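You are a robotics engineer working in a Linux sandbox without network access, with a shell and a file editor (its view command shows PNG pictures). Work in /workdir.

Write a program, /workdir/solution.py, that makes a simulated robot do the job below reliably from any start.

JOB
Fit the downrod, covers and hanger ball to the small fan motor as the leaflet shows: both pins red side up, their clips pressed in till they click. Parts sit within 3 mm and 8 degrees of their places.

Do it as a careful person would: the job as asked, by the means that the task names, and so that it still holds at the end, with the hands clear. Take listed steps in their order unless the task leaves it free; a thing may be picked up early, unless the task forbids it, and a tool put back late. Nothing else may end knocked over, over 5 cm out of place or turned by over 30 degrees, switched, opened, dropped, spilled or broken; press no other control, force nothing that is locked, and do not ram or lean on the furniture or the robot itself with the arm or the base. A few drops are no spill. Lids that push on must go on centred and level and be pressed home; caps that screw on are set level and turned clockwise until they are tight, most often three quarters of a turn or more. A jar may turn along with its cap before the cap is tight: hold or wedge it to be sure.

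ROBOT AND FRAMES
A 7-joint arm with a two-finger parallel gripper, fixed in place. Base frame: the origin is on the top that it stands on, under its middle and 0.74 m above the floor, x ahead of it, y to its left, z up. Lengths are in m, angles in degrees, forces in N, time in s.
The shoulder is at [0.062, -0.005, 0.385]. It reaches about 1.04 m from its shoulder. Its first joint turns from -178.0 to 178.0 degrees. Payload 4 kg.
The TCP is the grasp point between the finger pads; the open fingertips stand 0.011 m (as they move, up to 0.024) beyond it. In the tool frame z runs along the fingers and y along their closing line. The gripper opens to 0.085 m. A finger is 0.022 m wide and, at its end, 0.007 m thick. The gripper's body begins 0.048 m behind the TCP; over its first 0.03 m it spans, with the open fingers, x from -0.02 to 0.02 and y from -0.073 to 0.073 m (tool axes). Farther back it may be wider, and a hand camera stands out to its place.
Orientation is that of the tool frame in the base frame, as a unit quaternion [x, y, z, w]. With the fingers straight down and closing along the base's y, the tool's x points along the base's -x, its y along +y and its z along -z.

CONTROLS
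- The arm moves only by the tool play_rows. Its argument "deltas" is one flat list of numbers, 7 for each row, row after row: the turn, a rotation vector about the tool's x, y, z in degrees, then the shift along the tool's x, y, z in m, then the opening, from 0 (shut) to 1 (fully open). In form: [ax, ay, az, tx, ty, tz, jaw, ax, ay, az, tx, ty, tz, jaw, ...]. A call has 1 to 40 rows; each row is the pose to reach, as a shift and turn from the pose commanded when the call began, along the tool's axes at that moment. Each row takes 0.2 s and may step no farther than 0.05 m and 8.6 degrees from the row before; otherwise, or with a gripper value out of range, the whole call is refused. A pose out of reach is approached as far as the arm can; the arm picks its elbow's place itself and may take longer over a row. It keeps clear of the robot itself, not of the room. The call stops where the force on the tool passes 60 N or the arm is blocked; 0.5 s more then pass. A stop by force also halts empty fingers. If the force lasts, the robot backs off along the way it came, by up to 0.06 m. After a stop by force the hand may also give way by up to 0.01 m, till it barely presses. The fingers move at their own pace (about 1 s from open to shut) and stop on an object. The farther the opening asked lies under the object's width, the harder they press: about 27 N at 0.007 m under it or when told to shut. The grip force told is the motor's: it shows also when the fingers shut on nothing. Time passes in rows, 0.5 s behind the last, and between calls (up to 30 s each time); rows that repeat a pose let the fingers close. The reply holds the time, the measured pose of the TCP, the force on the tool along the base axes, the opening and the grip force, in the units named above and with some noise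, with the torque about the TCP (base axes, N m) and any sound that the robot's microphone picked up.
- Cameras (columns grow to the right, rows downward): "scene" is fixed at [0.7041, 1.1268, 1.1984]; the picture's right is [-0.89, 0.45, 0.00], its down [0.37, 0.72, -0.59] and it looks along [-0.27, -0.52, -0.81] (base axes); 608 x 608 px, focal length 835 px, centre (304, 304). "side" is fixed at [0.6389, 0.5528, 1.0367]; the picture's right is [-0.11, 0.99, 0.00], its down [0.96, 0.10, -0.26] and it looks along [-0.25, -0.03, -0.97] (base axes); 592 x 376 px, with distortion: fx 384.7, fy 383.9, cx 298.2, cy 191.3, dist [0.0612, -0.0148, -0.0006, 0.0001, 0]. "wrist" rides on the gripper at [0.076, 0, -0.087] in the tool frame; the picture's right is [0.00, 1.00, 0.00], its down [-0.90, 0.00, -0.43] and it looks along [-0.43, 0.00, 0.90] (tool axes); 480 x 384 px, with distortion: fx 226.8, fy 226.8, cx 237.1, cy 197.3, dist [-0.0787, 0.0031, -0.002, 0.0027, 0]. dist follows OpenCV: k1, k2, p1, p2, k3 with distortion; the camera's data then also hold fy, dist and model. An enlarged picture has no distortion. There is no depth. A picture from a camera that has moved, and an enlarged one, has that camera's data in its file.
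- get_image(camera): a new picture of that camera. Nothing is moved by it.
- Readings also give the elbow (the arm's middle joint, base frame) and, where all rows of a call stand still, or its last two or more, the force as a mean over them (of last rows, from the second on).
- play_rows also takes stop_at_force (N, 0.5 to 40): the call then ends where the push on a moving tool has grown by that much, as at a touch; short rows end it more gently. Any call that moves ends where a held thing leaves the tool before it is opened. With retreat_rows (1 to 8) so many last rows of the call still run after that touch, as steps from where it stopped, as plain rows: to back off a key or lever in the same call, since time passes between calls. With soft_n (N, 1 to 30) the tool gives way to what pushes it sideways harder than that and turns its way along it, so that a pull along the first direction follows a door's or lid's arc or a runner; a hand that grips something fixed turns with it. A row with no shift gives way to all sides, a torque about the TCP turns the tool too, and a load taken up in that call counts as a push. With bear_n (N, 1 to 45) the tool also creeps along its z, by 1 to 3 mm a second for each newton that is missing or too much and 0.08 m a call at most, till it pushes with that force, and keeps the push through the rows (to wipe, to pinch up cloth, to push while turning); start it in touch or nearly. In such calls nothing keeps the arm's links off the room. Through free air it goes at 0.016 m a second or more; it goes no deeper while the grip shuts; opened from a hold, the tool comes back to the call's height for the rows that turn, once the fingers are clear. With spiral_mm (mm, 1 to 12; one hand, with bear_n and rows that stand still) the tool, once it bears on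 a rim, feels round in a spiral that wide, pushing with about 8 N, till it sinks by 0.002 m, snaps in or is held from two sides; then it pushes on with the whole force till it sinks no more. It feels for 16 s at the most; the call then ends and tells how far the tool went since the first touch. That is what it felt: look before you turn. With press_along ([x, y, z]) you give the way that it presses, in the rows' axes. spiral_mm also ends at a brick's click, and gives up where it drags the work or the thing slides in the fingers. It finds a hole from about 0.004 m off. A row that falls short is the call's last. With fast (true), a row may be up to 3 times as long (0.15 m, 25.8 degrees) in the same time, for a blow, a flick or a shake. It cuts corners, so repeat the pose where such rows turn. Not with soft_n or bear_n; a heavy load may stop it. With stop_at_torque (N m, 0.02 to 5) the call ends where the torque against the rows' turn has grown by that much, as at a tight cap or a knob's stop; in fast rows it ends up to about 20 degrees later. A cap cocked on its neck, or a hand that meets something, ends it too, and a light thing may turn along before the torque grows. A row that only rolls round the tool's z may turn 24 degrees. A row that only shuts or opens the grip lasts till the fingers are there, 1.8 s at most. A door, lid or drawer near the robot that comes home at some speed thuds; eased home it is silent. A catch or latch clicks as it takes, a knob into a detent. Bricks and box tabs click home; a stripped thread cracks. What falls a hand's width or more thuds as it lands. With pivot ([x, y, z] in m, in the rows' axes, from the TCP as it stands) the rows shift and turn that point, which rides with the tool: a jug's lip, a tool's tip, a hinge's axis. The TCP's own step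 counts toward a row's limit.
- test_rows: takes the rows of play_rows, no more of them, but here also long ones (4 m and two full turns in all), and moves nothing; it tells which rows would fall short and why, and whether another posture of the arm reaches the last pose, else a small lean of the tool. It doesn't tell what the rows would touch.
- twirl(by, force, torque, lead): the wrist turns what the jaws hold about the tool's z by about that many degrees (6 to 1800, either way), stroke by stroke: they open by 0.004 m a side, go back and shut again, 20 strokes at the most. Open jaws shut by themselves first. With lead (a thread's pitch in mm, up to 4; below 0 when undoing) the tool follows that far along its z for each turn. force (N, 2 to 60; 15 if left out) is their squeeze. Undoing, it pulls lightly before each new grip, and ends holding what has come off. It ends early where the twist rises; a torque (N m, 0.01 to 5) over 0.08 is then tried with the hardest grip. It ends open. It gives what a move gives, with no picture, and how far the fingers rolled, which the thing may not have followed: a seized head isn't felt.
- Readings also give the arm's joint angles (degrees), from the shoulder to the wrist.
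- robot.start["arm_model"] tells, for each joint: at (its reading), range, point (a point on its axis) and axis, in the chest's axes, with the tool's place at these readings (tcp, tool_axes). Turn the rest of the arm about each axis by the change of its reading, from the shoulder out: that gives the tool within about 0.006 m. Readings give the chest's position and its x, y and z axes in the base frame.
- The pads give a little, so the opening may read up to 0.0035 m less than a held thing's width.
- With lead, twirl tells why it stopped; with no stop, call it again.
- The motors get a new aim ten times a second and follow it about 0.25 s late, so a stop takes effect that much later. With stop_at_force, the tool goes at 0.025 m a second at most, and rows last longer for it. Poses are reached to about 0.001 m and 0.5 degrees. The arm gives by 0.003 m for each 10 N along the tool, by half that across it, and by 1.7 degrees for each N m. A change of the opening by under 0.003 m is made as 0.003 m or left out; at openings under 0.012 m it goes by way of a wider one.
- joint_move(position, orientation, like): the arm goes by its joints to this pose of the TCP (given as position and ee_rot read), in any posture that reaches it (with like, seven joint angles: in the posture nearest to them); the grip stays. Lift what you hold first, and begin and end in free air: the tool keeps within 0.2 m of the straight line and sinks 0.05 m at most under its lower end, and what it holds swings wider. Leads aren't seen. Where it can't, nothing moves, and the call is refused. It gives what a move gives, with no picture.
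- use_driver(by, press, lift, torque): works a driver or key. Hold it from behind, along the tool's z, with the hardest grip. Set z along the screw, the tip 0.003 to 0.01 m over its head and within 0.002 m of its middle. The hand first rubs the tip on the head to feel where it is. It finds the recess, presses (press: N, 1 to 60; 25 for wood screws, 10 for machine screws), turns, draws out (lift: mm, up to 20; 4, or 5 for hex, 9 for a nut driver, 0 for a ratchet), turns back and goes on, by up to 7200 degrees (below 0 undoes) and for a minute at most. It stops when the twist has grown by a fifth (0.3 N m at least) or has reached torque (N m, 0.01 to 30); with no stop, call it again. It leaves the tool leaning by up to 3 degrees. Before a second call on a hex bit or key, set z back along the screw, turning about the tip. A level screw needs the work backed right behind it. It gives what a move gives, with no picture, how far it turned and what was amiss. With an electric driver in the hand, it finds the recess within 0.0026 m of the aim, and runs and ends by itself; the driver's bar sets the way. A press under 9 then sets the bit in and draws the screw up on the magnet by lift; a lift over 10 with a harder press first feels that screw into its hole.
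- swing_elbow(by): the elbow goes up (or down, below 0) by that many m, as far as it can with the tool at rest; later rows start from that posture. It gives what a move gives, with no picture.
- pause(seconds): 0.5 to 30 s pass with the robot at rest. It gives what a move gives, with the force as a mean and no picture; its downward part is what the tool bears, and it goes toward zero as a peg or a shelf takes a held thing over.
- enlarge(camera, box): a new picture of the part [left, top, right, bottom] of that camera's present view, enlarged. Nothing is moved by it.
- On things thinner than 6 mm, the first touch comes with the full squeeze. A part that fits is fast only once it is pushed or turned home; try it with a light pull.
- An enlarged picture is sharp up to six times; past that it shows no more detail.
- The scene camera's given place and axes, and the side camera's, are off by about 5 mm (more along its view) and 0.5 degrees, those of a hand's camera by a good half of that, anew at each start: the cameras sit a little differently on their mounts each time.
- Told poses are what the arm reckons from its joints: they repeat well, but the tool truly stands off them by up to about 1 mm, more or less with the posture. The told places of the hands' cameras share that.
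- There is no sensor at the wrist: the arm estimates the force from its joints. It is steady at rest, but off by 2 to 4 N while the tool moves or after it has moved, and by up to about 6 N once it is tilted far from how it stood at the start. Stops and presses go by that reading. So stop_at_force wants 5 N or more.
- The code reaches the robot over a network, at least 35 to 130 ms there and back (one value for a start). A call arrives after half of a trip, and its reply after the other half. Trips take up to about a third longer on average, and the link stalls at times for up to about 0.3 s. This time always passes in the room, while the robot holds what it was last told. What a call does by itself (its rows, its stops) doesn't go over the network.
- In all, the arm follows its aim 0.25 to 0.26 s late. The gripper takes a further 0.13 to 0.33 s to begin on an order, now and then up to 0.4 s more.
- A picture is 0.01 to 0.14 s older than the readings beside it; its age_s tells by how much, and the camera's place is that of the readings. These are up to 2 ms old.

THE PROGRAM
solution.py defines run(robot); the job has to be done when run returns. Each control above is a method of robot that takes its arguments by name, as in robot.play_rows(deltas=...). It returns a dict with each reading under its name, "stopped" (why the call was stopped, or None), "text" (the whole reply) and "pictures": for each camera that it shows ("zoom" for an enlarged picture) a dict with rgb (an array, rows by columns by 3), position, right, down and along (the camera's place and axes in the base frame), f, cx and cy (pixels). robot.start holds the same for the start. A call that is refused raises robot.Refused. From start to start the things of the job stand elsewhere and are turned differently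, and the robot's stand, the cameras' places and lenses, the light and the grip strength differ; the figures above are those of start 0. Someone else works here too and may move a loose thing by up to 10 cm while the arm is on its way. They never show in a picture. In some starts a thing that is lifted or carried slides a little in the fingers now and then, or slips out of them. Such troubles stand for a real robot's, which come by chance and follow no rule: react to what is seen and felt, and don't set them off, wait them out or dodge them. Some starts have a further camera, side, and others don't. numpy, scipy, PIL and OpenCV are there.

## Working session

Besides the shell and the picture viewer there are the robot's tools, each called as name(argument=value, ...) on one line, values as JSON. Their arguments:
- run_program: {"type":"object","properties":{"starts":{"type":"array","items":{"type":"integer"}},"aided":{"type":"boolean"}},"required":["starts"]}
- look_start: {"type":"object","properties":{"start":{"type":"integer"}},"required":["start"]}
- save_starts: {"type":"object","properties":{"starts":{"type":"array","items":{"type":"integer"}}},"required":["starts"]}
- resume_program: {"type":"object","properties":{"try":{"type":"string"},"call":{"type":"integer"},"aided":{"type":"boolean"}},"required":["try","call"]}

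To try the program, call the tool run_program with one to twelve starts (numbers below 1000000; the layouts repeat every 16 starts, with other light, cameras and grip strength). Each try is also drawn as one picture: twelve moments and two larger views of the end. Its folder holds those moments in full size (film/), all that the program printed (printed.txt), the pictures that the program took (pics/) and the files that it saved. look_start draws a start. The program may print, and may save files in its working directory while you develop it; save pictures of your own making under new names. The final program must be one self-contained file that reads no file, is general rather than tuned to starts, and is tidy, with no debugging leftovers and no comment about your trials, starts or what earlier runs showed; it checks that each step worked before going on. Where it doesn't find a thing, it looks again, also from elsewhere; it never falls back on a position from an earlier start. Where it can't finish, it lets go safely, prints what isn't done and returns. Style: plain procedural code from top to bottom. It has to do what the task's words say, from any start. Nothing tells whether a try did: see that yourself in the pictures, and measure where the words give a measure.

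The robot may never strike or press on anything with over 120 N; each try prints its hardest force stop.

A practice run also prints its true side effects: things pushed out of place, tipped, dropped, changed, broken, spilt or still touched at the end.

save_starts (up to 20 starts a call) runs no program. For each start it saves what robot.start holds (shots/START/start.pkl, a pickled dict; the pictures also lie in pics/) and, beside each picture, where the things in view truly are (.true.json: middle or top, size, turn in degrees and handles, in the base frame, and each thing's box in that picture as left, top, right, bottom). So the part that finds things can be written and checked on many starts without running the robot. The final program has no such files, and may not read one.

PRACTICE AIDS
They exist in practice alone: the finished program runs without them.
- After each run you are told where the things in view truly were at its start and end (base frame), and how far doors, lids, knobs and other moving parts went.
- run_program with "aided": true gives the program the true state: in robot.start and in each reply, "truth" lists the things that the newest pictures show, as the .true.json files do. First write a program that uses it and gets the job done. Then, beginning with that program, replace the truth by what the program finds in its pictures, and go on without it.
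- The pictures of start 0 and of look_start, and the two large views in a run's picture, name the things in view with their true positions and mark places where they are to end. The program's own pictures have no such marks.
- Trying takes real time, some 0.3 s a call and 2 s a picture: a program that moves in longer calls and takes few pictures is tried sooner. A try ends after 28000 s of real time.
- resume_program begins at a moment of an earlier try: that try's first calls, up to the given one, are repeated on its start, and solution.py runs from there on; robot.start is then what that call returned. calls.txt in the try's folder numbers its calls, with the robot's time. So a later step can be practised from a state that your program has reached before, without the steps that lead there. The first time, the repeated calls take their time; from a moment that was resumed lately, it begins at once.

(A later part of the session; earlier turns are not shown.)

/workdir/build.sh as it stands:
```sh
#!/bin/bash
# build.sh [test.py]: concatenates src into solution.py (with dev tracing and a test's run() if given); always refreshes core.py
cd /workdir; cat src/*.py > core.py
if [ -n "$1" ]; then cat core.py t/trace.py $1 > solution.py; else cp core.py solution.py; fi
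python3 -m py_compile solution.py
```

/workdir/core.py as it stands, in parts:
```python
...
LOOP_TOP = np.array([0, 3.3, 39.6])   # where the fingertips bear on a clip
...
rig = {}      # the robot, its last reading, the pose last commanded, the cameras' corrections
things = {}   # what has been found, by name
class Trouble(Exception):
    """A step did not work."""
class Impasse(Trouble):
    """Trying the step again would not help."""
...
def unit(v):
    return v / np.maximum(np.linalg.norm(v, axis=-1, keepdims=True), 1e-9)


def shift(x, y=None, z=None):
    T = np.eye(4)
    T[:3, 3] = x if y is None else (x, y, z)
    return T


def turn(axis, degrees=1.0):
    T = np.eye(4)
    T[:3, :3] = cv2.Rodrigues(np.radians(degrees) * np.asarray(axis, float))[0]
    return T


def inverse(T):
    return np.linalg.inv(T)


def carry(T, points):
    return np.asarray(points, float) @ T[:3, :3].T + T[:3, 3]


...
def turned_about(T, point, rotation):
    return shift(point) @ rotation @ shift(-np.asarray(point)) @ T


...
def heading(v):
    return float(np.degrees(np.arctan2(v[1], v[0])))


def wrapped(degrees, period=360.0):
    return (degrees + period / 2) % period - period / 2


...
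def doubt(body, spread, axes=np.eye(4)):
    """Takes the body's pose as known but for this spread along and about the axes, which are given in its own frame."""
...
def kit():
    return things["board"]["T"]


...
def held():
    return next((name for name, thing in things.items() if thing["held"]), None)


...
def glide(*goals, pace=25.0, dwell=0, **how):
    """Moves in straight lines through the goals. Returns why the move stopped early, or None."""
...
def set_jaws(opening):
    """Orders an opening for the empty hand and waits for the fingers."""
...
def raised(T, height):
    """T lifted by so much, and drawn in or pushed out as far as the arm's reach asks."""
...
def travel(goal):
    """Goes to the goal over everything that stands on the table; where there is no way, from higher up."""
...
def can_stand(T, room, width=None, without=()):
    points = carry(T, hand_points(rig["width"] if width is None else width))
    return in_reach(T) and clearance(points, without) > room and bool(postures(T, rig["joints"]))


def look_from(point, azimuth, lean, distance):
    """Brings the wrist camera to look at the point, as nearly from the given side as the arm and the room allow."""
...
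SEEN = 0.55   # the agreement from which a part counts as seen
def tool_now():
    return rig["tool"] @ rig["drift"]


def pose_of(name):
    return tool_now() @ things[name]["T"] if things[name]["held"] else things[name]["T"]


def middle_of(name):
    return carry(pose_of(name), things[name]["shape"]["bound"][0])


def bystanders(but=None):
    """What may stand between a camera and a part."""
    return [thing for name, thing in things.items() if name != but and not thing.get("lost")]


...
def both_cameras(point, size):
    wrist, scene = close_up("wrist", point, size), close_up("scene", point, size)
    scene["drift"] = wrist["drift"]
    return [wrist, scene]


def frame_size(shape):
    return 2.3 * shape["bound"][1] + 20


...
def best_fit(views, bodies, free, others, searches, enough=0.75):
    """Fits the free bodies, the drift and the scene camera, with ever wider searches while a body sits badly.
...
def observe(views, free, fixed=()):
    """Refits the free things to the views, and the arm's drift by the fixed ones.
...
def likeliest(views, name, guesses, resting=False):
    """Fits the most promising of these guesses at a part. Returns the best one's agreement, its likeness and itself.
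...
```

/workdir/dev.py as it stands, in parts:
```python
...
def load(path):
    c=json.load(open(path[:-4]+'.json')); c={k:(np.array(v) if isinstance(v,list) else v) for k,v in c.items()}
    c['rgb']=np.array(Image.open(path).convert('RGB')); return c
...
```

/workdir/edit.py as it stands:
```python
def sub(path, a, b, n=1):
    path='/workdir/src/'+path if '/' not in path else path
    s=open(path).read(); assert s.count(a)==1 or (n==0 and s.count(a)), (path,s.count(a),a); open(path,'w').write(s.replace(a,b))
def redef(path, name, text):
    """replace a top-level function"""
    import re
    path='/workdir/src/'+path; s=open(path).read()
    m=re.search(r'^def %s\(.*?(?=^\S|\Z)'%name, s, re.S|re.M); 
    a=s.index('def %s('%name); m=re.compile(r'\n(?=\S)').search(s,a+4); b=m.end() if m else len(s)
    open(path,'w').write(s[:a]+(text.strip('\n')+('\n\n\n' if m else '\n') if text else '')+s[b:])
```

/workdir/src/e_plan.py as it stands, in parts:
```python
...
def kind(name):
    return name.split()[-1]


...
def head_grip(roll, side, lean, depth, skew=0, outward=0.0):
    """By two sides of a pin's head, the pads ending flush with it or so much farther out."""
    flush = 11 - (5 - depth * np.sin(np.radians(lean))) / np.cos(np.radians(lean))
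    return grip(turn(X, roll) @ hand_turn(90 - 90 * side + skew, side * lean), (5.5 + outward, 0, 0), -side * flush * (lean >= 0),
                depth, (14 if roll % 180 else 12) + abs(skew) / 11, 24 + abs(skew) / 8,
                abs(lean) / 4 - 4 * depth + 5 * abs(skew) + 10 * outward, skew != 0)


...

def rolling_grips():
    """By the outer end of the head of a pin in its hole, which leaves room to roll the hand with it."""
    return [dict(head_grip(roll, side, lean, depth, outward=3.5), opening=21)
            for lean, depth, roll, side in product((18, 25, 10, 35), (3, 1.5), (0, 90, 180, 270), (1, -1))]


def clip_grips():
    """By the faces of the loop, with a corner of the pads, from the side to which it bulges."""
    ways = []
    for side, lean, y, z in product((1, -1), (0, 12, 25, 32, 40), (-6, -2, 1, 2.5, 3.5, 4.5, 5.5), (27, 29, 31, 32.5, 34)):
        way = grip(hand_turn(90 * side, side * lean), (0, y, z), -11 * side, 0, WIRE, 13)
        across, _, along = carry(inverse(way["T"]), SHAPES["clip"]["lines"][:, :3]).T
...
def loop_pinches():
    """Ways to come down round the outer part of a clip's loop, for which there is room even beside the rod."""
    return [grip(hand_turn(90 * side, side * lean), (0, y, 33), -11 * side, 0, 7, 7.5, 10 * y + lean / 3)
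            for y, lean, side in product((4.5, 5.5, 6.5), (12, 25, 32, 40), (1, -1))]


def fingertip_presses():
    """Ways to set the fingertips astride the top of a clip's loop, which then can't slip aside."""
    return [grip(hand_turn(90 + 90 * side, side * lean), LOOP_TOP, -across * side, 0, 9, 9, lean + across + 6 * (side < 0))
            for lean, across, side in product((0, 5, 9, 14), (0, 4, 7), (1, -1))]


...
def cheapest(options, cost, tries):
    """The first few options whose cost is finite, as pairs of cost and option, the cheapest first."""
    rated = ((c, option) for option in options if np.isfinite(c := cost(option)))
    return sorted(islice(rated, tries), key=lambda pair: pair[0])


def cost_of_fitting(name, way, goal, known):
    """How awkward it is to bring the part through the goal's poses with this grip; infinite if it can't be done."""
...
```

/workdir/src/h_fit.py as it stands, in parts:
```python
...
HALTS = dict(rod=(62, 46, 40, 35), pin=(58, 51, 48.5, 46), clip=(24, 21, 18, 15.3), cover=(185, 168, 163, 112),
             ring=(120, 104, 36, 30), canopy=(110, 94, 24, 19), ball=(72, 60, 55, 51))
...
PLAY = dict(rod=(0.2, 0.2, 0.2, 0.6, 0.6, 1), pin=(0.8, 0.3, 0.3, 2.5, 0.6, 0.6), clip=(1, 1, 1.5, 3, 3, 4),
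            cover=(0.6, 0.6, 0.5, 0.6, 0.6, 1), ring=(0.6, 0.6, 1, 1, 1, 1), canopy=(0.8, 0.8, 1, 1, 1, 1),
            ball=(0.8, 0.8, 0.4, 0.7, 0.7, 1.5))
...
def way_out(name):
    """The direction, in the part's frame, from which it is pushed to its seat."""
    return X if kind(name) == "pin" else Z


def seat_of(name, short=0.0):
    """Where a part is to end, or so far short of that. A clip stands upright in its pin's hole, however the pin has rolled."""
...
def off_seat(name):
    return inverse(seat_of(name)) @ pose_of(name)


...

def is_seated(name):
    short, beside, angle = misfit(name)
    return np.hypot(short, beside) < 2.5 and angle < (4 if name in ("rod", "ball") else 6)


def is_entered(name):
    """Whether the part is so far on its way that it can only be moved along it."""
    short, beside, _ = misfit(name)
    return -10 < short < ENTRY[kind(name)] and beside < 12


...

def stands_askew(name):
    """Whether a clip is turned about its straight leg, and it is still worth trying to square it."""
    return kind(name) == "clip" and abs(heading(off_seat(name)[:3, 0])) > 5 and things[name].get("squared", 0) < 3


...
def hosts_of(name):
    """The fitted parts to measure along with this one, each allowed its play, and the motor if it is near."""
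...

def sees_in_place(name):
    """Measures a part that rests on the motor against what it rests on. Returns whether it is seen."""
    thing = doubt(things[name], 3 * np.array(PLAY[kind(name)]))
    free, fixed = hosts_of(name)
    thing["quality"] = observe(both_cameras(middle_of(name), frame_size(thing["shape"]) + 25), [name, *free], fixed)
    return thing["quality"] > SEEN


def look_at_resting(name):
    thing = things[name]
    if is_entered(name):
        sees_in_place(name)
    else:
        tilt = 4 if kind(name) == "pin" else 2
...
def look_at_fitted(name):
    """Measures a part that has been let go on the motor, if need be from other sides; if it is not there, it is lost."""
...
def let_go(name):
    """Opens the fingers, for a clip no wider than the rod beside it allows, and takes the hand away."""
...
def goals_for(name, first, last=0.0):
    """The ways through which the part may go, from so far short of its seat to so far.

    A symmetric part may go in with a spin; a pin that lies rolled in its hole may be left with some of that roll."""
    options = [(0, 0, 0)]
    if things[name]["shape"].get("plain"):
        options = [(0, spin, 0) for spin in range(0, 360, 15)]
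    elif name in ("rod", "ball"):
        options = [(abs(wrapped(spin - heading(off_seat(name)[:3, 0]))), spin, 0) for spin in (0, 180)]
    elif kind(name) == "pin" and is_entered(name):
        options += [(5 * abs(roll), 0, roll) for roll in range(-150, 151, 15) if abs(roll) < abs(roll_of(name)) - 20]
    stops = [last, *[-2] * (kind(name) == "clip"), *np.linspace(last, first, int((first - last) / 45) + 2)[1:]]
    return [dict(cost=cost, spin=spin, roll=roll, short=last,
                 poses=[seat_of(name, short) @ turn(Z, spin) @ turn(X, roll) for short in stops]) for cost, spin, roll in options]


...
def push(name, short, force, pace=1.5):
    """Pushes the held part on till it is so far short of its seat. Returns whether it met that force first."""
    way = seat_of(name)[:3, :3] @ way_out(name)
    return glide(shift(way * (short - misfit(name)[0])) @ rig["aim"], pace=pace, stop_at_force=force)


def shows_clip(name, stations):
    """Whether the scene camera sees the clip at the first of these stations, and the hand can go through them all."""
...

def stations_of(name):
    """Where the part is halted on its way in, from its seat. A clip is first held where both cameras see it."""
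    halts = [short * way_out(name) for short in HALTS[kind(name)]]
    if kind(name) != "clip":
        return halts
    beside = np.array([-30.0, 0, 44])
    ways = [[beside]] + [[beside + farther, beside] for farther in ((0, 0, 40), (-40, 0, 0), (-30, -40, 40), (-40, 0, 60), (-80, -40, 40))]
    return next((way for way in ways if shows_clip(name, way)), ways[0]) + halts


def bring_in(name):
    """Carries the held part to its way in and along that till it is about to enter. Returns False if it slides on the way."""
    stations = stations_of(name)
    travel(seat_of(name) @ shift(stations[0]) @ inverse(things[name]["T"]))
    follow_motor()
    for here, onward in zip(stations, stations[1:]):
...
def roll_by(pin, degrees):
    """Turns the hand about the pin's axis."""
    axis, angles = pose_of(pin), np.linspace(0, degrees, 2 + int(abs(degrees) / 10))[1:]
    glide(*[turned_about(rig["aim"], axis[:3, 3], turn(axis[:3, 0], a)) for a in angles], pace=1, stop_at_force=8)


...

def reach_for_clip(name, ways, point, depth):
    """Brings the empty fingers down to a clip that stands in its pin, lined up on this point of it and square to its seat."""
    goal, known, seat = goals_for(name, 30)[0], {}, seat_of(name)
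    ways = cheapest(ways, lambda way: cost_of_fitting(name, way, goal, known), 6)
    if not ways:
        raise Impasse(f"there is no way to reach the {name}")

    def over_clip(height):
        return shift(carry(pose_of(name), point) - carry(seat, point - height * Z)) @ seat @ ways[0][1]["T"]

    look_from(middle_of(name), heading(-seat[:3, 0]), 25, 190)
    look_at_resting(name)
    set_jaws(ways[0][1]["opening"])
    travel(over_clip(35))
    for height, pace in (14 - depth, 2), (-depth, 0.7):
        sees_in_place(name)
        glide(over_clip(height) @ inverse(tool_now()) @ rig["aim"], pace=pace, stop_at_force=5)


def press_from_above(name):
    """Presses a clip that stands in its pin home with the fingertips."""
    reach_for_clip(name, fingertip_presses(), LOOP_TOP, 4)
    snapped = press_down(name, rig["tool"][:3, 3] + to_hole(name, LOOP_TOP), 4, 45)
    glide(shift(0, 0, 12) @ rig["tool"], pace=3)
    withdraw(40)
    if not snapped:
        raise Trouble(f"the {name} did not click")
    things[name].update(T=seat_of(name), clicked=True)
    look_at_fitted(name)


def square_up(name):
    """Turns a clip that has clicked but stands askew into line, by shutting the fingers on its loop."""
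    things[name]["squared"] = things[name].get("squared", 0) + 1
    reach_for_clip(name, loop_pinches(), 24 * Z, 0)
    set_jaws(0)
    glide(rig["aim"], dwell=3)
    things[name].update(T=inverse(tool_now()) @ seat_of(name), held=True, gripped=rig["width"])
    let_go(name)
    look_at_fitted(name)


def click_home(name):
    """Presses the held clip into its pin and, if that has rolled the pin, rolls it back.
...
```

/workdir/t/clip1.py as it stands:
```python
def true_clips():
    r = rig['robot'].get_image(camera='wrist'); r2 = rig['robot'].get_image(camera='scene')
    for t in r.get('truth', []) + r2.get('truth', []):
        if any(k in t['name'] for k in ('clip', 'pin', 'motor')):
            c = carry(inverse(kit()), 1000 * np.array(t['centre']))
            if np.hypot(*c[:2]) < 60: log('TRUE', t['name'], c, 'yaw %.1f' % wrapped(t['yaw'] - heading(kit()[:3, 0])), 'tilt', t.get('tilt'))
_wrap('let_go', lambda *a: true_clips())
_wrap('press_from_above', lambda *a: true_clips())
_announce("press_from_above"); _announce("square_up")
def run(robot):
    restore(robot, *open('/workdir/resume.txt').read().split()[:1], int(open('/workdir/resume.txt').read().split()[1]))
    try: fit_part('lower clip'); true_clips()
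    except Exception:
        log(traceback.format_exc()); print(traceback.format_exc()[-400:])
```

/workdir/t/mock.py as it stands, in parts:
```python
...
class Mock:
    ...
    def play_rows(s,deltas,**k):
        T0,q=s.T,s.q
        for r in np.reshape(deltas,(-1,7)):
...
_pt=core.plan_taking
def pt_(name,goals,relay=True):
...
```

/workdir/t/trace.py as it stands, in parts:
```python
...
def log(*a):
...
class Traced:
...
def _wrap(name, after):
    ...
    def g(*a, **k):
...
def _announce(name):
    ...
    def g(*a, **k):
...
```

```bash
cd /workdir && pkill -f t.p12; cat > e1.py <<'EOF'
from edit import *
redef('e_plan.py','rolling_grips','''def rolling_grips():
    """By the outer end of the head of a pin in its hole, which leaves room to roll the hand with it.

    Such a pin can't pop out, so the pads need not be square to the head."""
    ways = []
    for aslant, lean, roll, side in product((0, 15, -15, 30, -30), (18, 25, 10, 35), (0, 90, 180, 270), (1, -1)):
        way = head_grip(roll, side, lean, 2.5, outward=3.5)
        ways.append(dict(way, T=turn(X, aslant) @ way["T"], width=way["width"] + abs(aslant) / 12, opening=21 + abs(aslant) / 10,
                         cost=way["cost"] + 3 * abs(aslant)))
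    return ways
''')
redef('h_fit.py','reach_for_clip','''def best_reach(name, ways):
    """The best of these ways for the empty hand to come to a clip in its pin."""
    goal, known = goals_for(name, 30)[0], {}
    for _, way in cheapest(ways, lambda way: way["cost"] + cost_of_fitting(name, way, goal, known), 8):
        return way
    raise Impasse(f"there is no way to reach the {name}")


def reach_for_clip(name, way, point, depth):
    """Brings the empty fingers down to a clip that stands in its pin, lined up on this point of it."""
    seat = seat_of(name)

    def over_clip(height):
        return shift(carry(pose_of(name), point) - carry(seat, point - height * Z)) @ seat @ way["T"]

    set_jaws(way["opening"])
    travel(over_clip(35))
    for height, pace in (14 - depth, 2), (-depth, 0.7):
        sees_in_place(name)
        glide(over_clip(height) @ inverse(tool_now()) @ rig["aim"], pace=pace, stop_at_force=5)
''')
sub('h_fit.py','''    reach_for_clip(name, fingertip_presses(), LOOP_TOP, 4)
''','''    look_from(middle_of(name), heading(-seat_of(name)[:3, 0]), 25, 190)
    look_at_resting(name)
    reach_for_clip(name, best_reach(name, fingertip_presses()), LOOP_TOP, 4)
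''')
redef('h_fit.py','square_up','''def square_up(name):
    """Shuts the fingers on the loop of a clip that has clicked but stands askew, and turns it into line."""
    thing, square, yaw = things[name], best_reach(name, loop_pinches()), yaw_of(name)
    thing["squared"] = thing.get("squared", 0) + 1
    way = best_reach(name, [dict(square, T=turn(Z, a) @ square["T"], cost=20 * abs(a - yaw), yaw=a) for a in np.linspace(yaw, 0, 6)])
    reach_for_clip(name, way, 24 * Z, 0)
    set_jaws(0)
    glide(turned_about(rig["aim"], carry(thing["T"], 24 * Z), turn(Z, -way["yaw"])), pace=1, dwell=3, stop_at_force=8)
    thing.update(T=inverse(tool_now()) @ seat_of(name), held=True, gripped=rig["width"])
    let_go(name)
    look_at_fitted(name)
''')
redef('h_fit.py','stands_askew','''def stands_askew(name):
    """Whether a clip is out of line with its pin, and it is still worth trying to square it."""
    return kind(name) == "clip" and abs(yaw_of(name)) > 5 and things[name].get("squared", 0) < 3
''')
sub('h_fit.py','''def is_seated(name):''','''def yaw_of(name):
    """How far a part is turned about the vertical."""
    return heading(off_seat(name)[:3, 0])


def is_seated(name):''')
sub('h_fit.py','''wrapped(spin - heading(off_seat(name)[:3, 0]))''','''wrapped(spin - yaw_of(name))''')
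redef('h_fit.py','sees_in_place','''def sees_in_place(name):
    """Measures a part that rests on the motor against what it rests on. Returns whether it is seen."""
    thing, spread = things[name], 3 * np.array(PLAY[kind(name)])
    views = both_cameras(middle_of(name), frame_size(thing["shape"]) + 25)
    if kind(name) == "clip":   # however it is turned, its straight leg passes for a clip seen edge-on
        quality, _, body = likeliest(views, name, [doubt(dict(thing, T=thing["T"] @ turn(Z, a)), spread) for a in range(-45, 46, 15)])
        if quality > 0.06 + best_fit(views, [doubt(thing, spread)], [thing], bystanders(), (0,))[0]:
            thing["T"] = body["T"]
    free, fixed = hosts_of(name)
    doubt(thing, spread)
    thing["quality"] = observe(views, [name, *free], fixed)
    return thing["quality"] > SEEN
''')
EOF
python3 e1.py && ./build.sh t/clip1.py && (nohup python3 -m t.p12 15 0 10 > v/p12.txt 2>&1 &); grep -n "TROUBLE\|>> \|DONE" runs/019_start157/log.txt | sed -n '/ball/,$p' | head -40
```

```text
916:>> pick ball
938:>> lift ball
948:>> bring_in ball
984:>> slide_home ball
1136:TROUBLE the ball does not slide home
1137:>> recover ball
1139:>> put_aside ball
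1140:>> lay_down ball
1152:>> let_go ball
1164:>> pick ball
1183:>> lift ball
1193:>> bring_in ball
1229:>> slide_home ball
1239:>> let_go ball
1250:DONE ball [-0.1  1.8  0.4] [  0.2  -0.7 194.9] [-0.3  0.2  0.2]
1253:>> pick upper pin
1274:>> lift upper pin
1290:>> bring_in upper pin
1330:>> slide_home upper pin
1427:>> let_go upper pin
1439:DONE upper pin [0.3 0.4 1.7] [ 14.8  -1.1 226.1] [-2.4 -0.   1.3]
1442:>> pick upper clip
1473:>> lift upper clip
1483:>> bring_in upper clip
1535:>> click_home upper clip
1536:>> find_hole upper clip
1547:>> press_down upper clip
1569:>> let_go upper clip
1581:DONE upper clip [0.7 1.  1.9] [-21.4   0.2 216.4] [-1.6  1.7  0.4]
```

```bash
cd /workdir && sed -n '948,1030p;1193,1250p' runs/019_start157/log.txt | grep -v "enlarge\|pause" | cut -c1-190
```

```text
>> bring_in ball
 #443 play_  t 655.0 [273.   56.4 159.4] [ -44.9  -11.5 -179.8] F [ 0.7  0.4 -0.1] w 32.0   
 #444 joint  t 658.3 [  5.4   5.2 321.3] [-17.8 -10.7 179.1] F [1.7 0.1 0.4] w 32.0   [22 22 -2 97  1 50  4]
   view 194 wrist
   view 195 scene
OBSERVE ok ['rod'] [] 0.89 [[0.85, 0.27], [0.92, 0.54]] drift [-0.2 -0.1 -0.3] [0.  0.  0.1]
      rod change [-0.6 -2.1 -0. ] [ 0.3 -0.  -0. ] now [ 1.8 -0.5 91. ] [-2.5  1.2 -0.8] misfit [-0.   3.1  3.6]
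   view 196 wrist
   view 197 scene
OBSERVE ok ['ball', 'rod'] [] 0.90 [[0.91, 1.0], [0.88, 1.0]] drift [-0.2 -0.2  0.8] [0.  0.  0.2]
      ball change [-0.1 -0.  -0.5] [-0.  -0.1 -0.1] now [  6.8   4.6 266.1] [-3.   0.9 -0.8] misfit [71.2  2.3  0.5]
      rod change [-0.1 -0.   0.1] [-0.4  0.2 -0.2] now [ 1.8 -0.5 91.1] [-3.   1.4 -1. ] misfit [0.1 1.1 4.4]
 #450 play_ {'stop_at_force': 8} t 662.2 [  5.4   2.2 309.7] [-17.2 -10.3 179. ] F [1.  0.1 1.2] w 32.0   
   view 198 wrist
   view 199 scene
OBSERVE ok ['ball', 'rod'] [] 0.91 [[0.94, 1.0], [0.87, 1.0]] drift [-1.2 -0.6  0.9] [ 0.1 -0.   0.2]
      ball change [0.  0.  0.3] [0.  0.1 0. ] now [  5.5   2.7 254.8] [-2.5  1.5 -0.6] misfit [59.7  0.7  0.9]
      rod change [ 0.  -0.1  0. ] [ 1.1  0.1 -0.3] now [ 1.8 -0.6 91.1] [-1.9  1.5 -1.2] misfit [0.1 1.2 3.6]
 #454 play_ {'stop_at_force': 8} t 665.0 [  5.7   4.  304.9] [-16.6 -10.4 178.1] F [ 1.1 -0.2  2.7] w 32.0   
   view 200 wrist
   view 201 scene
OBSERVE ok ['ball', 'rod'] [] 0.91 [[0.93, 1.0], [0.89, 1.0]] drift [-2.3 -0.   1.2] [ 0.1 -0.1  0.2]
      ball change [ 0.   0.  -0.1] [ 0. -0. -0.] now [  4.5   2.9 249.5] [-2.   1.7 -1.6] misfit [54.3  1.9  0.8]
      rod change [0.  0.  0.1] [-0.7  0.1  0.2] now [ 1.8 -0.6 91.2] [-2.6  1.6 -1. ] misfit [0.2 1.1 4.1]
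 #458 play_ {'stop_at_force': 8} t 667.8 [  7.2   2.2 301.5] [-17.2 -10.4 178.6] F [-0.9  0.1  2.4] w 32.0   
>> slide_home ball
 #459 play_ {'stop_at_force': 7.0} t 670.0 [  7.8   1.9 298. ] [-17.2 -10.4 178.6] F [-0.8  0.8  1.2] w 32.0 STOP row 8: the force on the tool changed by  
   view 202 wrist
   view 203 scene
OBSERVE ok ['ball', 'rod'] [] 0.90 [[0.94, 0.97], [0.85, 1.0]] drift [-2.3  0.   0.9] [ 0.  -0.1  0.2]
      ball change [-0.3  0.1  0.3] [0.1 0.6 0.2] now [  5.6   1.7 242.5] [-2.4  2.2 -0.9] misfit [47.4  1.   1.2]
      rod change [-0. -0. -0.] [ 0.4 -0.5 -0. ] now [ 1.8 -0.6 91.2] [-2.2  1.1 -1.1] misfit [0.2 1.2 3.6]
 #463 play_ {'stop_at_force': 15} t 673.0 [  7.2   1.9 300.8] [-17.2 -10.4 178.6] F [ 0.1 -0.3 -0.2] w 32.0   
   view 204 wrist
   view 205 scene
OBSERVE ok ['ball', 'rod'] [] 0.91 [[0.94, 0.97], [0.87, 1.0]] drift [-2.4 -0.   0.8] [ 0.  -0.1  0.2]
      ball change [-0.  0. -0.] [-0. -0.  0.] now [  5.4   1.8 245.5] [-2.4  2.2 -0.8] misfit [50.4  1.4  1.4]
      rod change [-0. -0. -0.] [ 0.1 -0.2 -0.1] now [ 1.7 -0.6 91.2] [-2.1  0.9 -1.1] misfit [0.2 1.2 3.5]
 #467 play_ {'stop_at_force': 12} t 676.1 [  4.5   3.4 301.3] [-17.2 -11.9 178.7] F [ 1.9 -1.1  0.9] w 32.0   
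 #468 play_  t 677.0 [  5.8   3.1 301.1] [-17.2 -11.7 178.8] F [ 0.7 -0.6  1.4] w 32.0   
 #469 play_ {'stop_at_force': 7.5} t 679.0 [  6.2   2.4 297.8] [-17.2 -11.7 178.8] F [ 0.3 -0.1  1.7] w 32.0 STOP row 7: the force on the tool changed by  
   view 206 wrist
   view 207 scene
OBSERVE ok ['ball', 'rod'] [] 0.90 [[0.93, 0.97], [0.87, 1.0]] drift [-2.8 -0.3  0.8] [ 0.  -0.1  0.2]
      ball change [-0.1 -0.  -0. ] [-0.   0.1 -0. ] now [  4.3   2.3 242.5] [-2.4  0.9 -1. ] misfit [47.3  1.   1.1]
      rod change [-0.  -0.1  0. ] [ 0.7 -0.3  0.1] now [ 1.7 -0.7 91.2] [-1.4  0.6 -1.1] misfit [0.2 1.3 2.7]
 #473 play_ {'stop_at_force': 15} t 682.0 [  5.    2.8 301. ] [-17.2 -11.8 178.9] F [ 0.2 -0.1 -0.1] w 32.0   
 #474 play_  t 683.0 [  3.3   2.9 300.5] [-17.2 -11.8 178.9] F [ 0.1 -0.6 -0.1] w 32.0   
 #475 play_ {'stop_at_force': 8.0} t 684.8 [  4.2   2.7 297.7] [-17.2 -11.8 178.9] F [-0.9 -0.2  3.9] w 32.0 STOP row 6: the force on the tool changed by  
   view 208 wrist
   view 209 scene
OBSERVE ok ['ball', 'rod'] [] 0.90 [[0.94, 0.97], [0.85, 1.0]] drift [-2.7  0.1  0.7] [ 0.  -0.1  0.2]
      ball change [-0.   0.   0.1] [0.  0.1 0.1] now [  3.5   2.3 243. ] [-2.4  1.  -1. ] misfit [47.8  0.9  1.4]
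      rod change [-0.  0. -0.] [ 0.2 -0.2  0.2] now [ 1.7 -0.7 91.2] [-1.2  0.4 -0.9] misfit [0.2 1.3 2.5]
 #479 play_ {'stop_at_force': 15} t 687.8 [  3.3   3.4 301.2] [-17.2 -11.7 178.8] F [-0.6  0.8  1.6] w 32.0   
 #480 play_  t 688.9 [  4.5   4.3 300.6] [-17.2 -11.9 178.7] F [-0.8 -0.6  2. ] w 32.0   
 #481 play_ {'stop_at_force': 8.5} t 691.0 [  5.4   3.6 297.5] [-17.2 -11.9 178.7] F [ 0.7 -0.7  0.7] w 32.0 STOP row 8: the force on the tool changed by  
   view 210 wrist
>> bring_in ball
 #569 play_  t 802.1 [ -80.2 -140.3  280. ] [-41.1   0.2 179.9] F [ 0.2 -0.6  0.1] w 32.0   
 #570 joint  t 803.9 [ -0.3   0.2 321.2] [-16.2  -0.5 180. ] F [0.6 0.4 0.6] w 32.0   [21 28 -1 86  1 66  6]
   view 240 wrist
   view 241 scene
OBSERVE ok ['rod'] [] 0.90 [[0.87, 0.44], [0.93, 0.55]] drift [-0.1  0.2  0.1] [ 0.  0. -0.]
      rod change [ 0.8 -0.2 -0. ] [ 0.3 -0.   0. ] now [ 2.3 -0.9 91.1] [-0.5 -0.5 -0.1] misfit [0.1 1.2 1.7]
   view 242 wrist
   view 243 scene
OBSERVE ok ['ball', 'rod'] [] 0.88 [[0.9, 1.0], [0.85, 1.0]] drift [0.1 0.4 0. ] [0.  0.  0.1]
      ball change [-0.1  0.  -0.1] [0.  0.1 0.1] now [  0.8  -0.1 266.9] [-0.8 -0.4  0. ] misfit [71.8  0.6  0.4]
      rod change [-0.  0. -0.] [0. 0. 0.] now [ 2.3 -0.9 91.1] [-0.5 -0.4 -0.1] misfit [0.1 1.5 1.9]
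 #576 play_ {'stop_at_force': 8} t 807.8 [ -0.2  -0.4 309.2] [ -15.8   -0.4 -180. ] F [-0.   1.3  1.4] w 32.0   
   view 244 wrist
   view 245 scene
OBSERVE ok ['ball', 'rod'] [] 0.87 [[0.9, 1.0], [0.83, 1.0]] drift [ 0.   0.5 -0.1] [0.  0.  0.1]
      ball change [0.  0.1 0. ] [-0.  -0.   0.1] now [  1.1  -0.3 255.6] [-0.4 -0.4  0.1] misfit [60.6  0.3  0.3]
      rod change [-0.  0. -0.] [ 0.1 -0.1 -0. ] now [ 2.2 -0.9 91.1] [-0.4 -0.5 -0.1] misfit [0.1 1.5 1.8]
 #580 play_ {'stop_at_force': 8} t 810.7 [ -0.1  -0.  304.2] [-15.7  -1.  179.6] F [-0.1 -1.5  0.6] w 32.0   
   view 246 wrist
   view 247 scene
OBSERVE ok ['ball', 'rod'] [] 0.88 [[0.91, 1.0], [0.84, 1.0]] drift [-0.2  0.3 -0.4] [0.  0.  0.2]
      ball change [-0. -0. -0.] [ 0. -0. -0.] now [  1.4  -0.8 250.3] [-0.3 -0.8 -0.4] misfit [55.3  0.7  0.5]
      rod change [-0. -0. -0.] [-0. -0. -0.] now [ 2.2 -0.9 91. ] [-0.4 -0.5 -0.1] misfit [0.  1.5 1.9]
 #584 play_ {'stop_at_force': 8} t 813.7 [ -0.8  -0.6 299. ] [ -15.8   -0.4 -180. ] F [-0.1  0.1  1.7] w 32.0   
>> slide_home ball
 #585 play_ {'stop_at_force': 7.0} t 821.1 [ -0.7  -1.  248.8] [ -15.7   -0.4 -180. ] F [-0.4  0.4  2.3] w 32.0   
   view 248 wrist
   view 249 scene
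OBSERVE ok ['ball', 'rod'] [] 0.88 [[0.92, 1.0], [0.85, 1.0]] drift [-0.5  0.6 -0.3] [0.  0.  0.2]
      ball change [-0.1  0.  -0. ] [0.  0.1 0. ] now [  0.1  -0.8 195. ] [-0.3 -0.3  0.1] misfit [-0.1  1.5  0.1]
      rod change [ 0.  0. -0.] [0.1 0.2 0.2] now [ 2.3 -0.9 91. ] [-0.4 -0.4  0.1] misfit [0.  1.5 1.8]
>> let_go ball
 #589 play_  t 824.4 [ -0.7  -1.  248.8] [ -15.7   -0.4 -180. ] F [-0.1  0.4  1.7] w 49.9   
 #590 play_  t 826.9 [ -0.4  -1.  298.7] [-15.7  -0.5 180. ] F [-0.1 -0.5  0. ] w 49.9   
   view 250 wrist
   view 251 scene
OBSERVE ok ['ball', 'rod'] [] 0.95 [[0.97, 1.0], [0.93, 1.0]] drift [-0.8  0.5 -0.1] [0.  0.  0.2]
      ball change [ 0.  0. -0.] [-0.   0.5  0.1] now [  0.2  -0.7 194.9] [-0.3  0.2  0.2] misfit [-0.1  1.8  0.4]
      rod change [ 0.  0. -0.] [ 0.1  0.2 -0. ] now [ 2.3 -0.9 91. ] [-0.3 -0.2  0.1] misfit [0.  1.5 1.7]
DONE ball [-0.1  1.8  0.4] [  0.2  -0.7 194.9] [-0.3  0.2  0.2]
```

```bash
cd /workdir && cat > e1.py <<'EOF'
from edit import *
redef('h_fit.py','stations_of','''def stations_of(name):
    """Where the part is halted on its way in, from its seat.

    A clip is first held where both cameras see it, the ball where it doesn't hide the rod from the wrist camera."""
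    halts, tool = [short * way_out(name) for short in HALTS[kind(name)]], inverse(things[name]["T"])
    if name == "ball":
        beside = halts[0] - 45 * unit(tool[:3, 0] * [1, 1, 0])
        return [beside] * can_stand(seat_of(name) @ shift(beside) @ tool, 10) + halts
    if kind(name) != "clip":
        return halts
    beside = np.array([-30.0, 0, 44])
    farther = (0, 0, 40), (-40, 0, 0), (-30, -40, 40), (-40, 0, 60), (-80, -40, 40)
    ways = [[beside]] + [[beside + step, beside] for step in farther]
    return next((way for way in ways if shows_clip(name, way)), ways[0]) + halts
''')
sub('h_fit.py','''        set_jaws(way["opening"])
        raise Trouble(f"the fingers did not close on the {name}")''','''        set_jaws(way["opening"])
        thing["lost"] = True
        raise Trouble(f"the fingers did not close on the {name}")''')
EOF
python3 e1.py && ./build.sh t/clip1.py; for f in runs/01[4-9]_*/log.txt; do grep -H -B3 "TROUBLE.*slipped out" $f | grep -v "view\|enlarge" | tail -n 6 | cut -c1-170 | sed 's/runs.//; s/.log.txt//' | grep -B1 TROUBLE | grep -v "^--"; done; cat v/p12.txt
```

```text
014_start4-TROUBLE the cover is not seen in the fingers
014_start4- #216 play_  t 289.7 [ 192.9 -173.   147.6] [-29.2 -42.  180. ] F [-1.6  3.  -1.3] w 28.0 stopped in row 1: the held thing left the tool; the comm
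014_start4:TROUBLE the cover slipped out of the fingers
014_start9- #220 play_  t 347.1 [-144.6  -89.8   57.6] [  90.8   32.1 -178.7] F [ 0.9 -0.8 -1.4] w 1.4  {'mean force': [1.16, 0.07, -1.43]} 
014_start9:TROUBLE the upper pin slipped out of the fingers
015_start101- #106 play_  t 142.6 [244.5 105.5 159.7] [ -12.    -6.5 -178.6] F [1.9 0.8 1.1] w 4.4 STOP row 4: the held thing left the tool; th {'heard': 'th
015_start101:TROUBLE the lower pin slipped out of the fingers
015_start103:TROUBLE the lower pin slipped out of the fingers
015_start103- #199 play_  t 309.6 [  58.2 -167.7   54.8] [-129.2   18.8  180. ] F [1.4 0.1 0.4] w 4.0 STOP row 5: the held thing left the tool; th  
015_start103:TROUBLE the lower pin slipped out of the fingers
016_start114- #393 play_  t 590.1 [ -63.8 -131.2  204.6] [-99.5   4.7 179.2] F [1.4 2.5 1. ] w 4.6 STOP row 6: the held thing left the tool; th {'heard': 'th
016_start114:TROUBLE the upper pin slipped out of the fingers
016_start124- #534 play_  t 839.5 [-205.1 -108.9  104.7] [  94.6    0.1 -177. ] F [0.4 0.4 1.2] w 0.0 STOP row 9: the held thing left the tool; th  
016_start124:TROUBLE the upper clip slipped out of the fingers
017_start130- #545 play_  t 859.1 [-208.2 -108.   123.5] [  92.7    0.3 -176.4] F [-0.7 -0.3  7.1] w 0.0   
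017_start130:TROUBLE the upper clip slipped out of the fingers
017_start132- #622 play_  t 886.6 [313.7  96.5 159.4] [  7.7 -43.  169.5] F [-1.3 -0.1 -0.5] w 2.7 STOP row 4: the held thing left the tool; th {'heard': 'th
017_start132:TROUBLE the upper pin slipped out of the fingers
017_start137:TROUBLE the lower pin slipped out of the fingers
017_start137- #145 play_  t 233.5 [ -57.3 -180.3   82.5] [-177.5   17.7 -179.5] F [-0.   0.3 -1.8] w 2.5 STOP row 12: the held thing left the tool; t  
017_start137:TROUBLE the lower pin slipped out of the fingers
019_start169:TROUBLE the lower pin slipped out of the fingers
019_start169- #308 play_  t 457.1 [ 332.6 -103.9  142.6] [ -15.5  -42.3 -179.8] F [-1.2 -0.1 -2.3] w 25.8 STOP row 8: the held thing left the tool; th  
019_start169:TROUBLE the cover slipped out of the fingers
```

```bash
cd /workdir && cat > t/stress.py <<'EOF'
import os, json
_start = int(os.getcwd().split('start')[-1]); _todo = json.load(open('/workdir/stress.json')).get(str(_start), {})
log('STRESS', _todo)
def true_clips():
    seen = set()
    for cam in ('wrist', 'scene'):
        for t in rig['robot'].get_image(camera=cam).get('truth', []):
            c = carry(inverse(kit()), 1000 * np.array(t['centre']))
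            if any(k in t['name'] for k in ('clip', 'pin')) and np.hypot(*c[:2]) < 60 and tuple(c) not in seen:
                seen.add(tuple(c)); log('TRUE', t['name'], c, 'yaw %.1f' % wrapped(t['yaw'] - heading(kit()[:3, 0])), 'tilt', t.get('tilt'))
_press_down = press_down
def press_down(name, line, length, most):
    if most == 32 and _todo.pop('weak ' + name, None): log('INJECT weak'); most = 4
    return _press_down(name, line, length, most)
_let_go = let_go
def let_go(name):
    hurt = False
    if 'clicked' in things[name] and 'yaw ' + name in _todo:
        log('INJECT yaw'); hurt = True
        glide(turned_about(rig['aim'], pose_of(name)[:3, 3], turn(Z, _todo.pop('yaw ' + name))), pace=1, stop_at_force=6)
    if is_entered(name) and 'roll ' + name in _todo:
        log('INJECT roll'); hurt = True
        push(name, 4, 10); roll_by(name, _todo.pop('roll ' + name)); push(name, 0.5, 6)
    _let_go(name)
    if hurt: things[name]['T'] = seat_of(name)
    if kind(name) in ('pin', 'clip') and is_entered(name): true_clips()
_travel = travel
def travel(goal):
    name = held()
    if name and 'drop ' + name in _todo:
        up = _todo.pop('drop ' + name); log('INJECT drop')
        glide(raised(rig['aim'], up))
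        rig['robot'].play_rows(deltas=[0, 0, 0, 0, 0, 0, min(1, (rig['width'] + 14) / 85)])
        glide(rig['aim'], dwell=4)
    return _travel(goal)
_wrap('press_from_above', lambda *a: true_clips())
_announce('press_from_above'); _announce('square_up')
_run = run
def run(robot):
    try: _run(Traced(robot))
    except Exception:
        log(traceback.format_exc()); print(traceback.format_exc()[-400:])
    log('END real', int(time.time() - _t0))
EOF
python3 - <<'EOF'
import json
W={'weak lower clip':1,'weak upper clip':1}
d={176:W,177:W,178:W,184:W,
179:{'yaw lower clip':-12,'yaw upper clip':25},180:{'yaw lower clip':30,'yaw upper clip':-25},181:{'yaw lower clip':12,'yaw upper clip':-12,'drop canopy':30},
182:{'roll lower pin':25,'roll upper pin':-41},183:{'roll lower pin':-45,'roll upper pin':25},
185:{'drop ball':40,'drop ring':40},186:{'drop rod':20},187:{'drop cover':60,'drop upper clip':20}}
json.dump(d,open('stress.json','w'))
EOF
./build.sh t/stress.py; sleep 240; cat v/p12.txt; timeout 300 python3 -m t.mock 3 2>&1 | tail -5
```

```text
15 lower pin -150:-60,0 -90:-15,0 -60:0 -41:0 -20:0 -8:0 8:0 20:0 41:0 60:0 90:15,0 135:45,0 180:-105,-30,0
  File "/workdir/core.py", line 383, in eye_pose
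    return (true_tool(view) @ rig["mount"] if view["camera"] == "wrist" else view["told"]) @ view["lens"]["T"]
                                              ~~~~^^^^^^^^^^
TypeError: 'NoneType' object is not subscriptable
    lower pin relay [  94.4  -146.72   16.51] [-25.   -6.6  -0. ] makeshift w 11 [  5.5  -12.93  25.36] [-90.  25. 180.]
```

```bash
cd /workdir && cat t/mock.py; cat v/p12.txt
```

```text
# kinematic dry run of the whole job on true layouts: perfect vision, joint_move always follows `like`
import sys,time,core
from dev import *
class Mock:
    class Refused(Exception): pass
    def reply(s,T,q,w=None):
        s.T,s.q=T,q
        return {'position':T[:3,3]/1000,'ee_rot':Rotation.from_matrix(T[:3,:3]).as_quat(),'width':s.w/1000,'joint angles':q,'force':[0,0,0],'stopped':None,'heard':'snap'}
    def joint_move(s,position,like,orientation):
        T=shift(np.array(position)*1000); T[:3,:3]=Rotation.from_quat(orientation).as_matrix(); q=np.array(like)
        P=[chain(x)[0] for x in np.linspace(s.q,q,12)]
        s.notes.append((max(p[2,3] for p in P),max(p[2,2] for p in P),np.abs(q-s.q).max(),held(),np.round(q).astype(int)))
        return s.reply(T,q)
    def play_rows(s,deltas,**k):
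        T0,q=s.T,s.q
        for r in np.reshape(deltas,(-1,7)):
            T=T0@shift(r[3:6]*1000)@turn(r[:3]); q2=settle_near(T,q)
            if q2 is None or beyond_range(q2,-0.5).any(): s.bad.append((s.step,None if q2 is None else np.round(q2).astype(int)))
            q=q if q2 is None else q2
        s.w=max(r[6]*85,s.hold)
        return s.reply(T,q)
    def pause(s,seconds): return s.reply(s.T,s.q)
core.observe=lambda *a,**k: 0.9
core.both_cameras=lambda *a: [None,None]
core.recognise=lambda *a,**k: True
_share=core.share_in_sight
core.share_in_sight=lambda v,n: 1.0 if v is None else _share(v,n)
_st=core.stations_of
def st(name):
    r=_st(name)
    if 'clip' in name and r[0][2]!=44: print('   ',name,'station',r[0],core.shows_clip(name,[s for s in r if s[0]<0]),'cam',np.round(carry(inverse(kit()),camera_pose(rig['cameras']['scene'])[:3,3])))
    return r
core.stations_of=st
_pt=core.plan_taking
def pt_(name,goals,relay=True):
    r=_pt(name,goals,relay)
    if r and (r[2] is not None or r[1]['short']): print('   ',name,'relay' if r[2] is not None else 'short',pt(inverse(kit())@r[2]) if r[2] is not None else '',('makeshift' if r[0]['makeshift'] else ''),'w %.0f'%r[0]['width'],pt(r[0]['T']))
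    return r
core.plan_taking=pt_
_pick=core.pick
def pick(name,way):
    m=rig['robot']; m.hold=way['width']; return _pick(name,way)
core.pick=pick
def click_home(name): push(name,0,5); things[name]['clicked']=True
core.click_home=click_home
for n in map(int,sys.argv[1:]):
    world(n); m=Mock(); m.T,m.q,m.w,m.hold,m.notes,m.bad=rig['tool'],rig['joints'],85,0,[],[]; rig['robot']=m
    for a,b in (('pin 1','lower pin'),('pin 2','upper pin'),('clip 1','lower clip'),('clip 2','upper clip')): things[b]=things.pop(a)
    t=time.process_time(); print("layout",n,flush=True)
    try:
        m.step='over'; over(-230,-50)
        for name in SEATS:
            m.step=name; m.notes=[]; fit_part(name)
            for z,up,dq,h,q in m.notes:
                if up>-0.2 or dq>250 or (h and z>450): print('   ',name,'held' if h else 'free','z %.0f up %.2f dq %.0f'%(z,up,dq),q)
    except Trouble as e: print('   FAILED',name,e)
    seen=set(); print('   bad',[b for b in m.bad if not (b[0] in seen or seen.add(b[0]))],'cpu %.0f'%(time.process_time()-t),flush=True)
15 lower pin -150:-60,0 -90:-15,0 -60:0 -41:0 -20:0 -8:0 8:0 20:0 41:0 60:0 90:15,0 135:45,0 180:-105,-30,0
15 upper pin -150:-75,-15,0 -90:-30,0 -60:0 -41:0 -20:0 -8:0 8:0 20:0 41:0 60:0 90:45,0 135:60,0 180:120,45,0
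```

```bash
cd /workdir && pkill -f t.p12; python3 - <<'EOF'
s=open('t/mock.py').read()
s=s.replace("core.recognise=","core.likeliest=lambda v,n,g,**k:(0,0,g[0])\ncore.best_fit=lambda *a,**k:(0.9,[])\ncore.recognise=")
s=s.replace("def pt_(name,goals,relay=True):\n    r=_pt(name,goals,relay)","def pt_(name,goals,*a):\n    r=_pt(name,goals,*a)")
s=s.replace("    return r\ncore.stations_of","    if name=='ball': print('    ball stations',len(r))\n    return r\ncore.stations_of")
open('t/mock.py','w').write(s)
EOF
(timeout 500 python3 -m t.mock 3 2 > v/m1.txt 2>&1 &); timeout 500 python3 -m t.mock 10 12 2>&1 | tail -12; sleep 20; cat v/m1.txt
```

```text
layout 10
    lower pin short   w 12 [18.61  0.   18.61] [  0.  18. 180.]
    ball stations 5
   bad [] cpu 86
layout 12
    lower pin relay [133.02 -70.88  16.51] [35.  -6.6  0. ]  w 12 [11.5  -0.   23.25] [180.   0. 180.]
    ball stations 5
    upper pin relay [ -70.88 -126.98   16.51] [55.  -6.6 -0. ] makeshift w 11 [  5.5  -17.14  22.73] [-90.  35. 180.]
   bad [] cpu 117
layout 3
    lower pin relay [  94.4  -146.72   16.51] [-25.   -6.6  -0. ] makeshift w 11 [  5.5  -12.93  25.36] [-90.  25. 180.]
    ball stations 5
   bad [] cpu 98
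layout 2
    ball stations 5
   bad [] cpu 72
```

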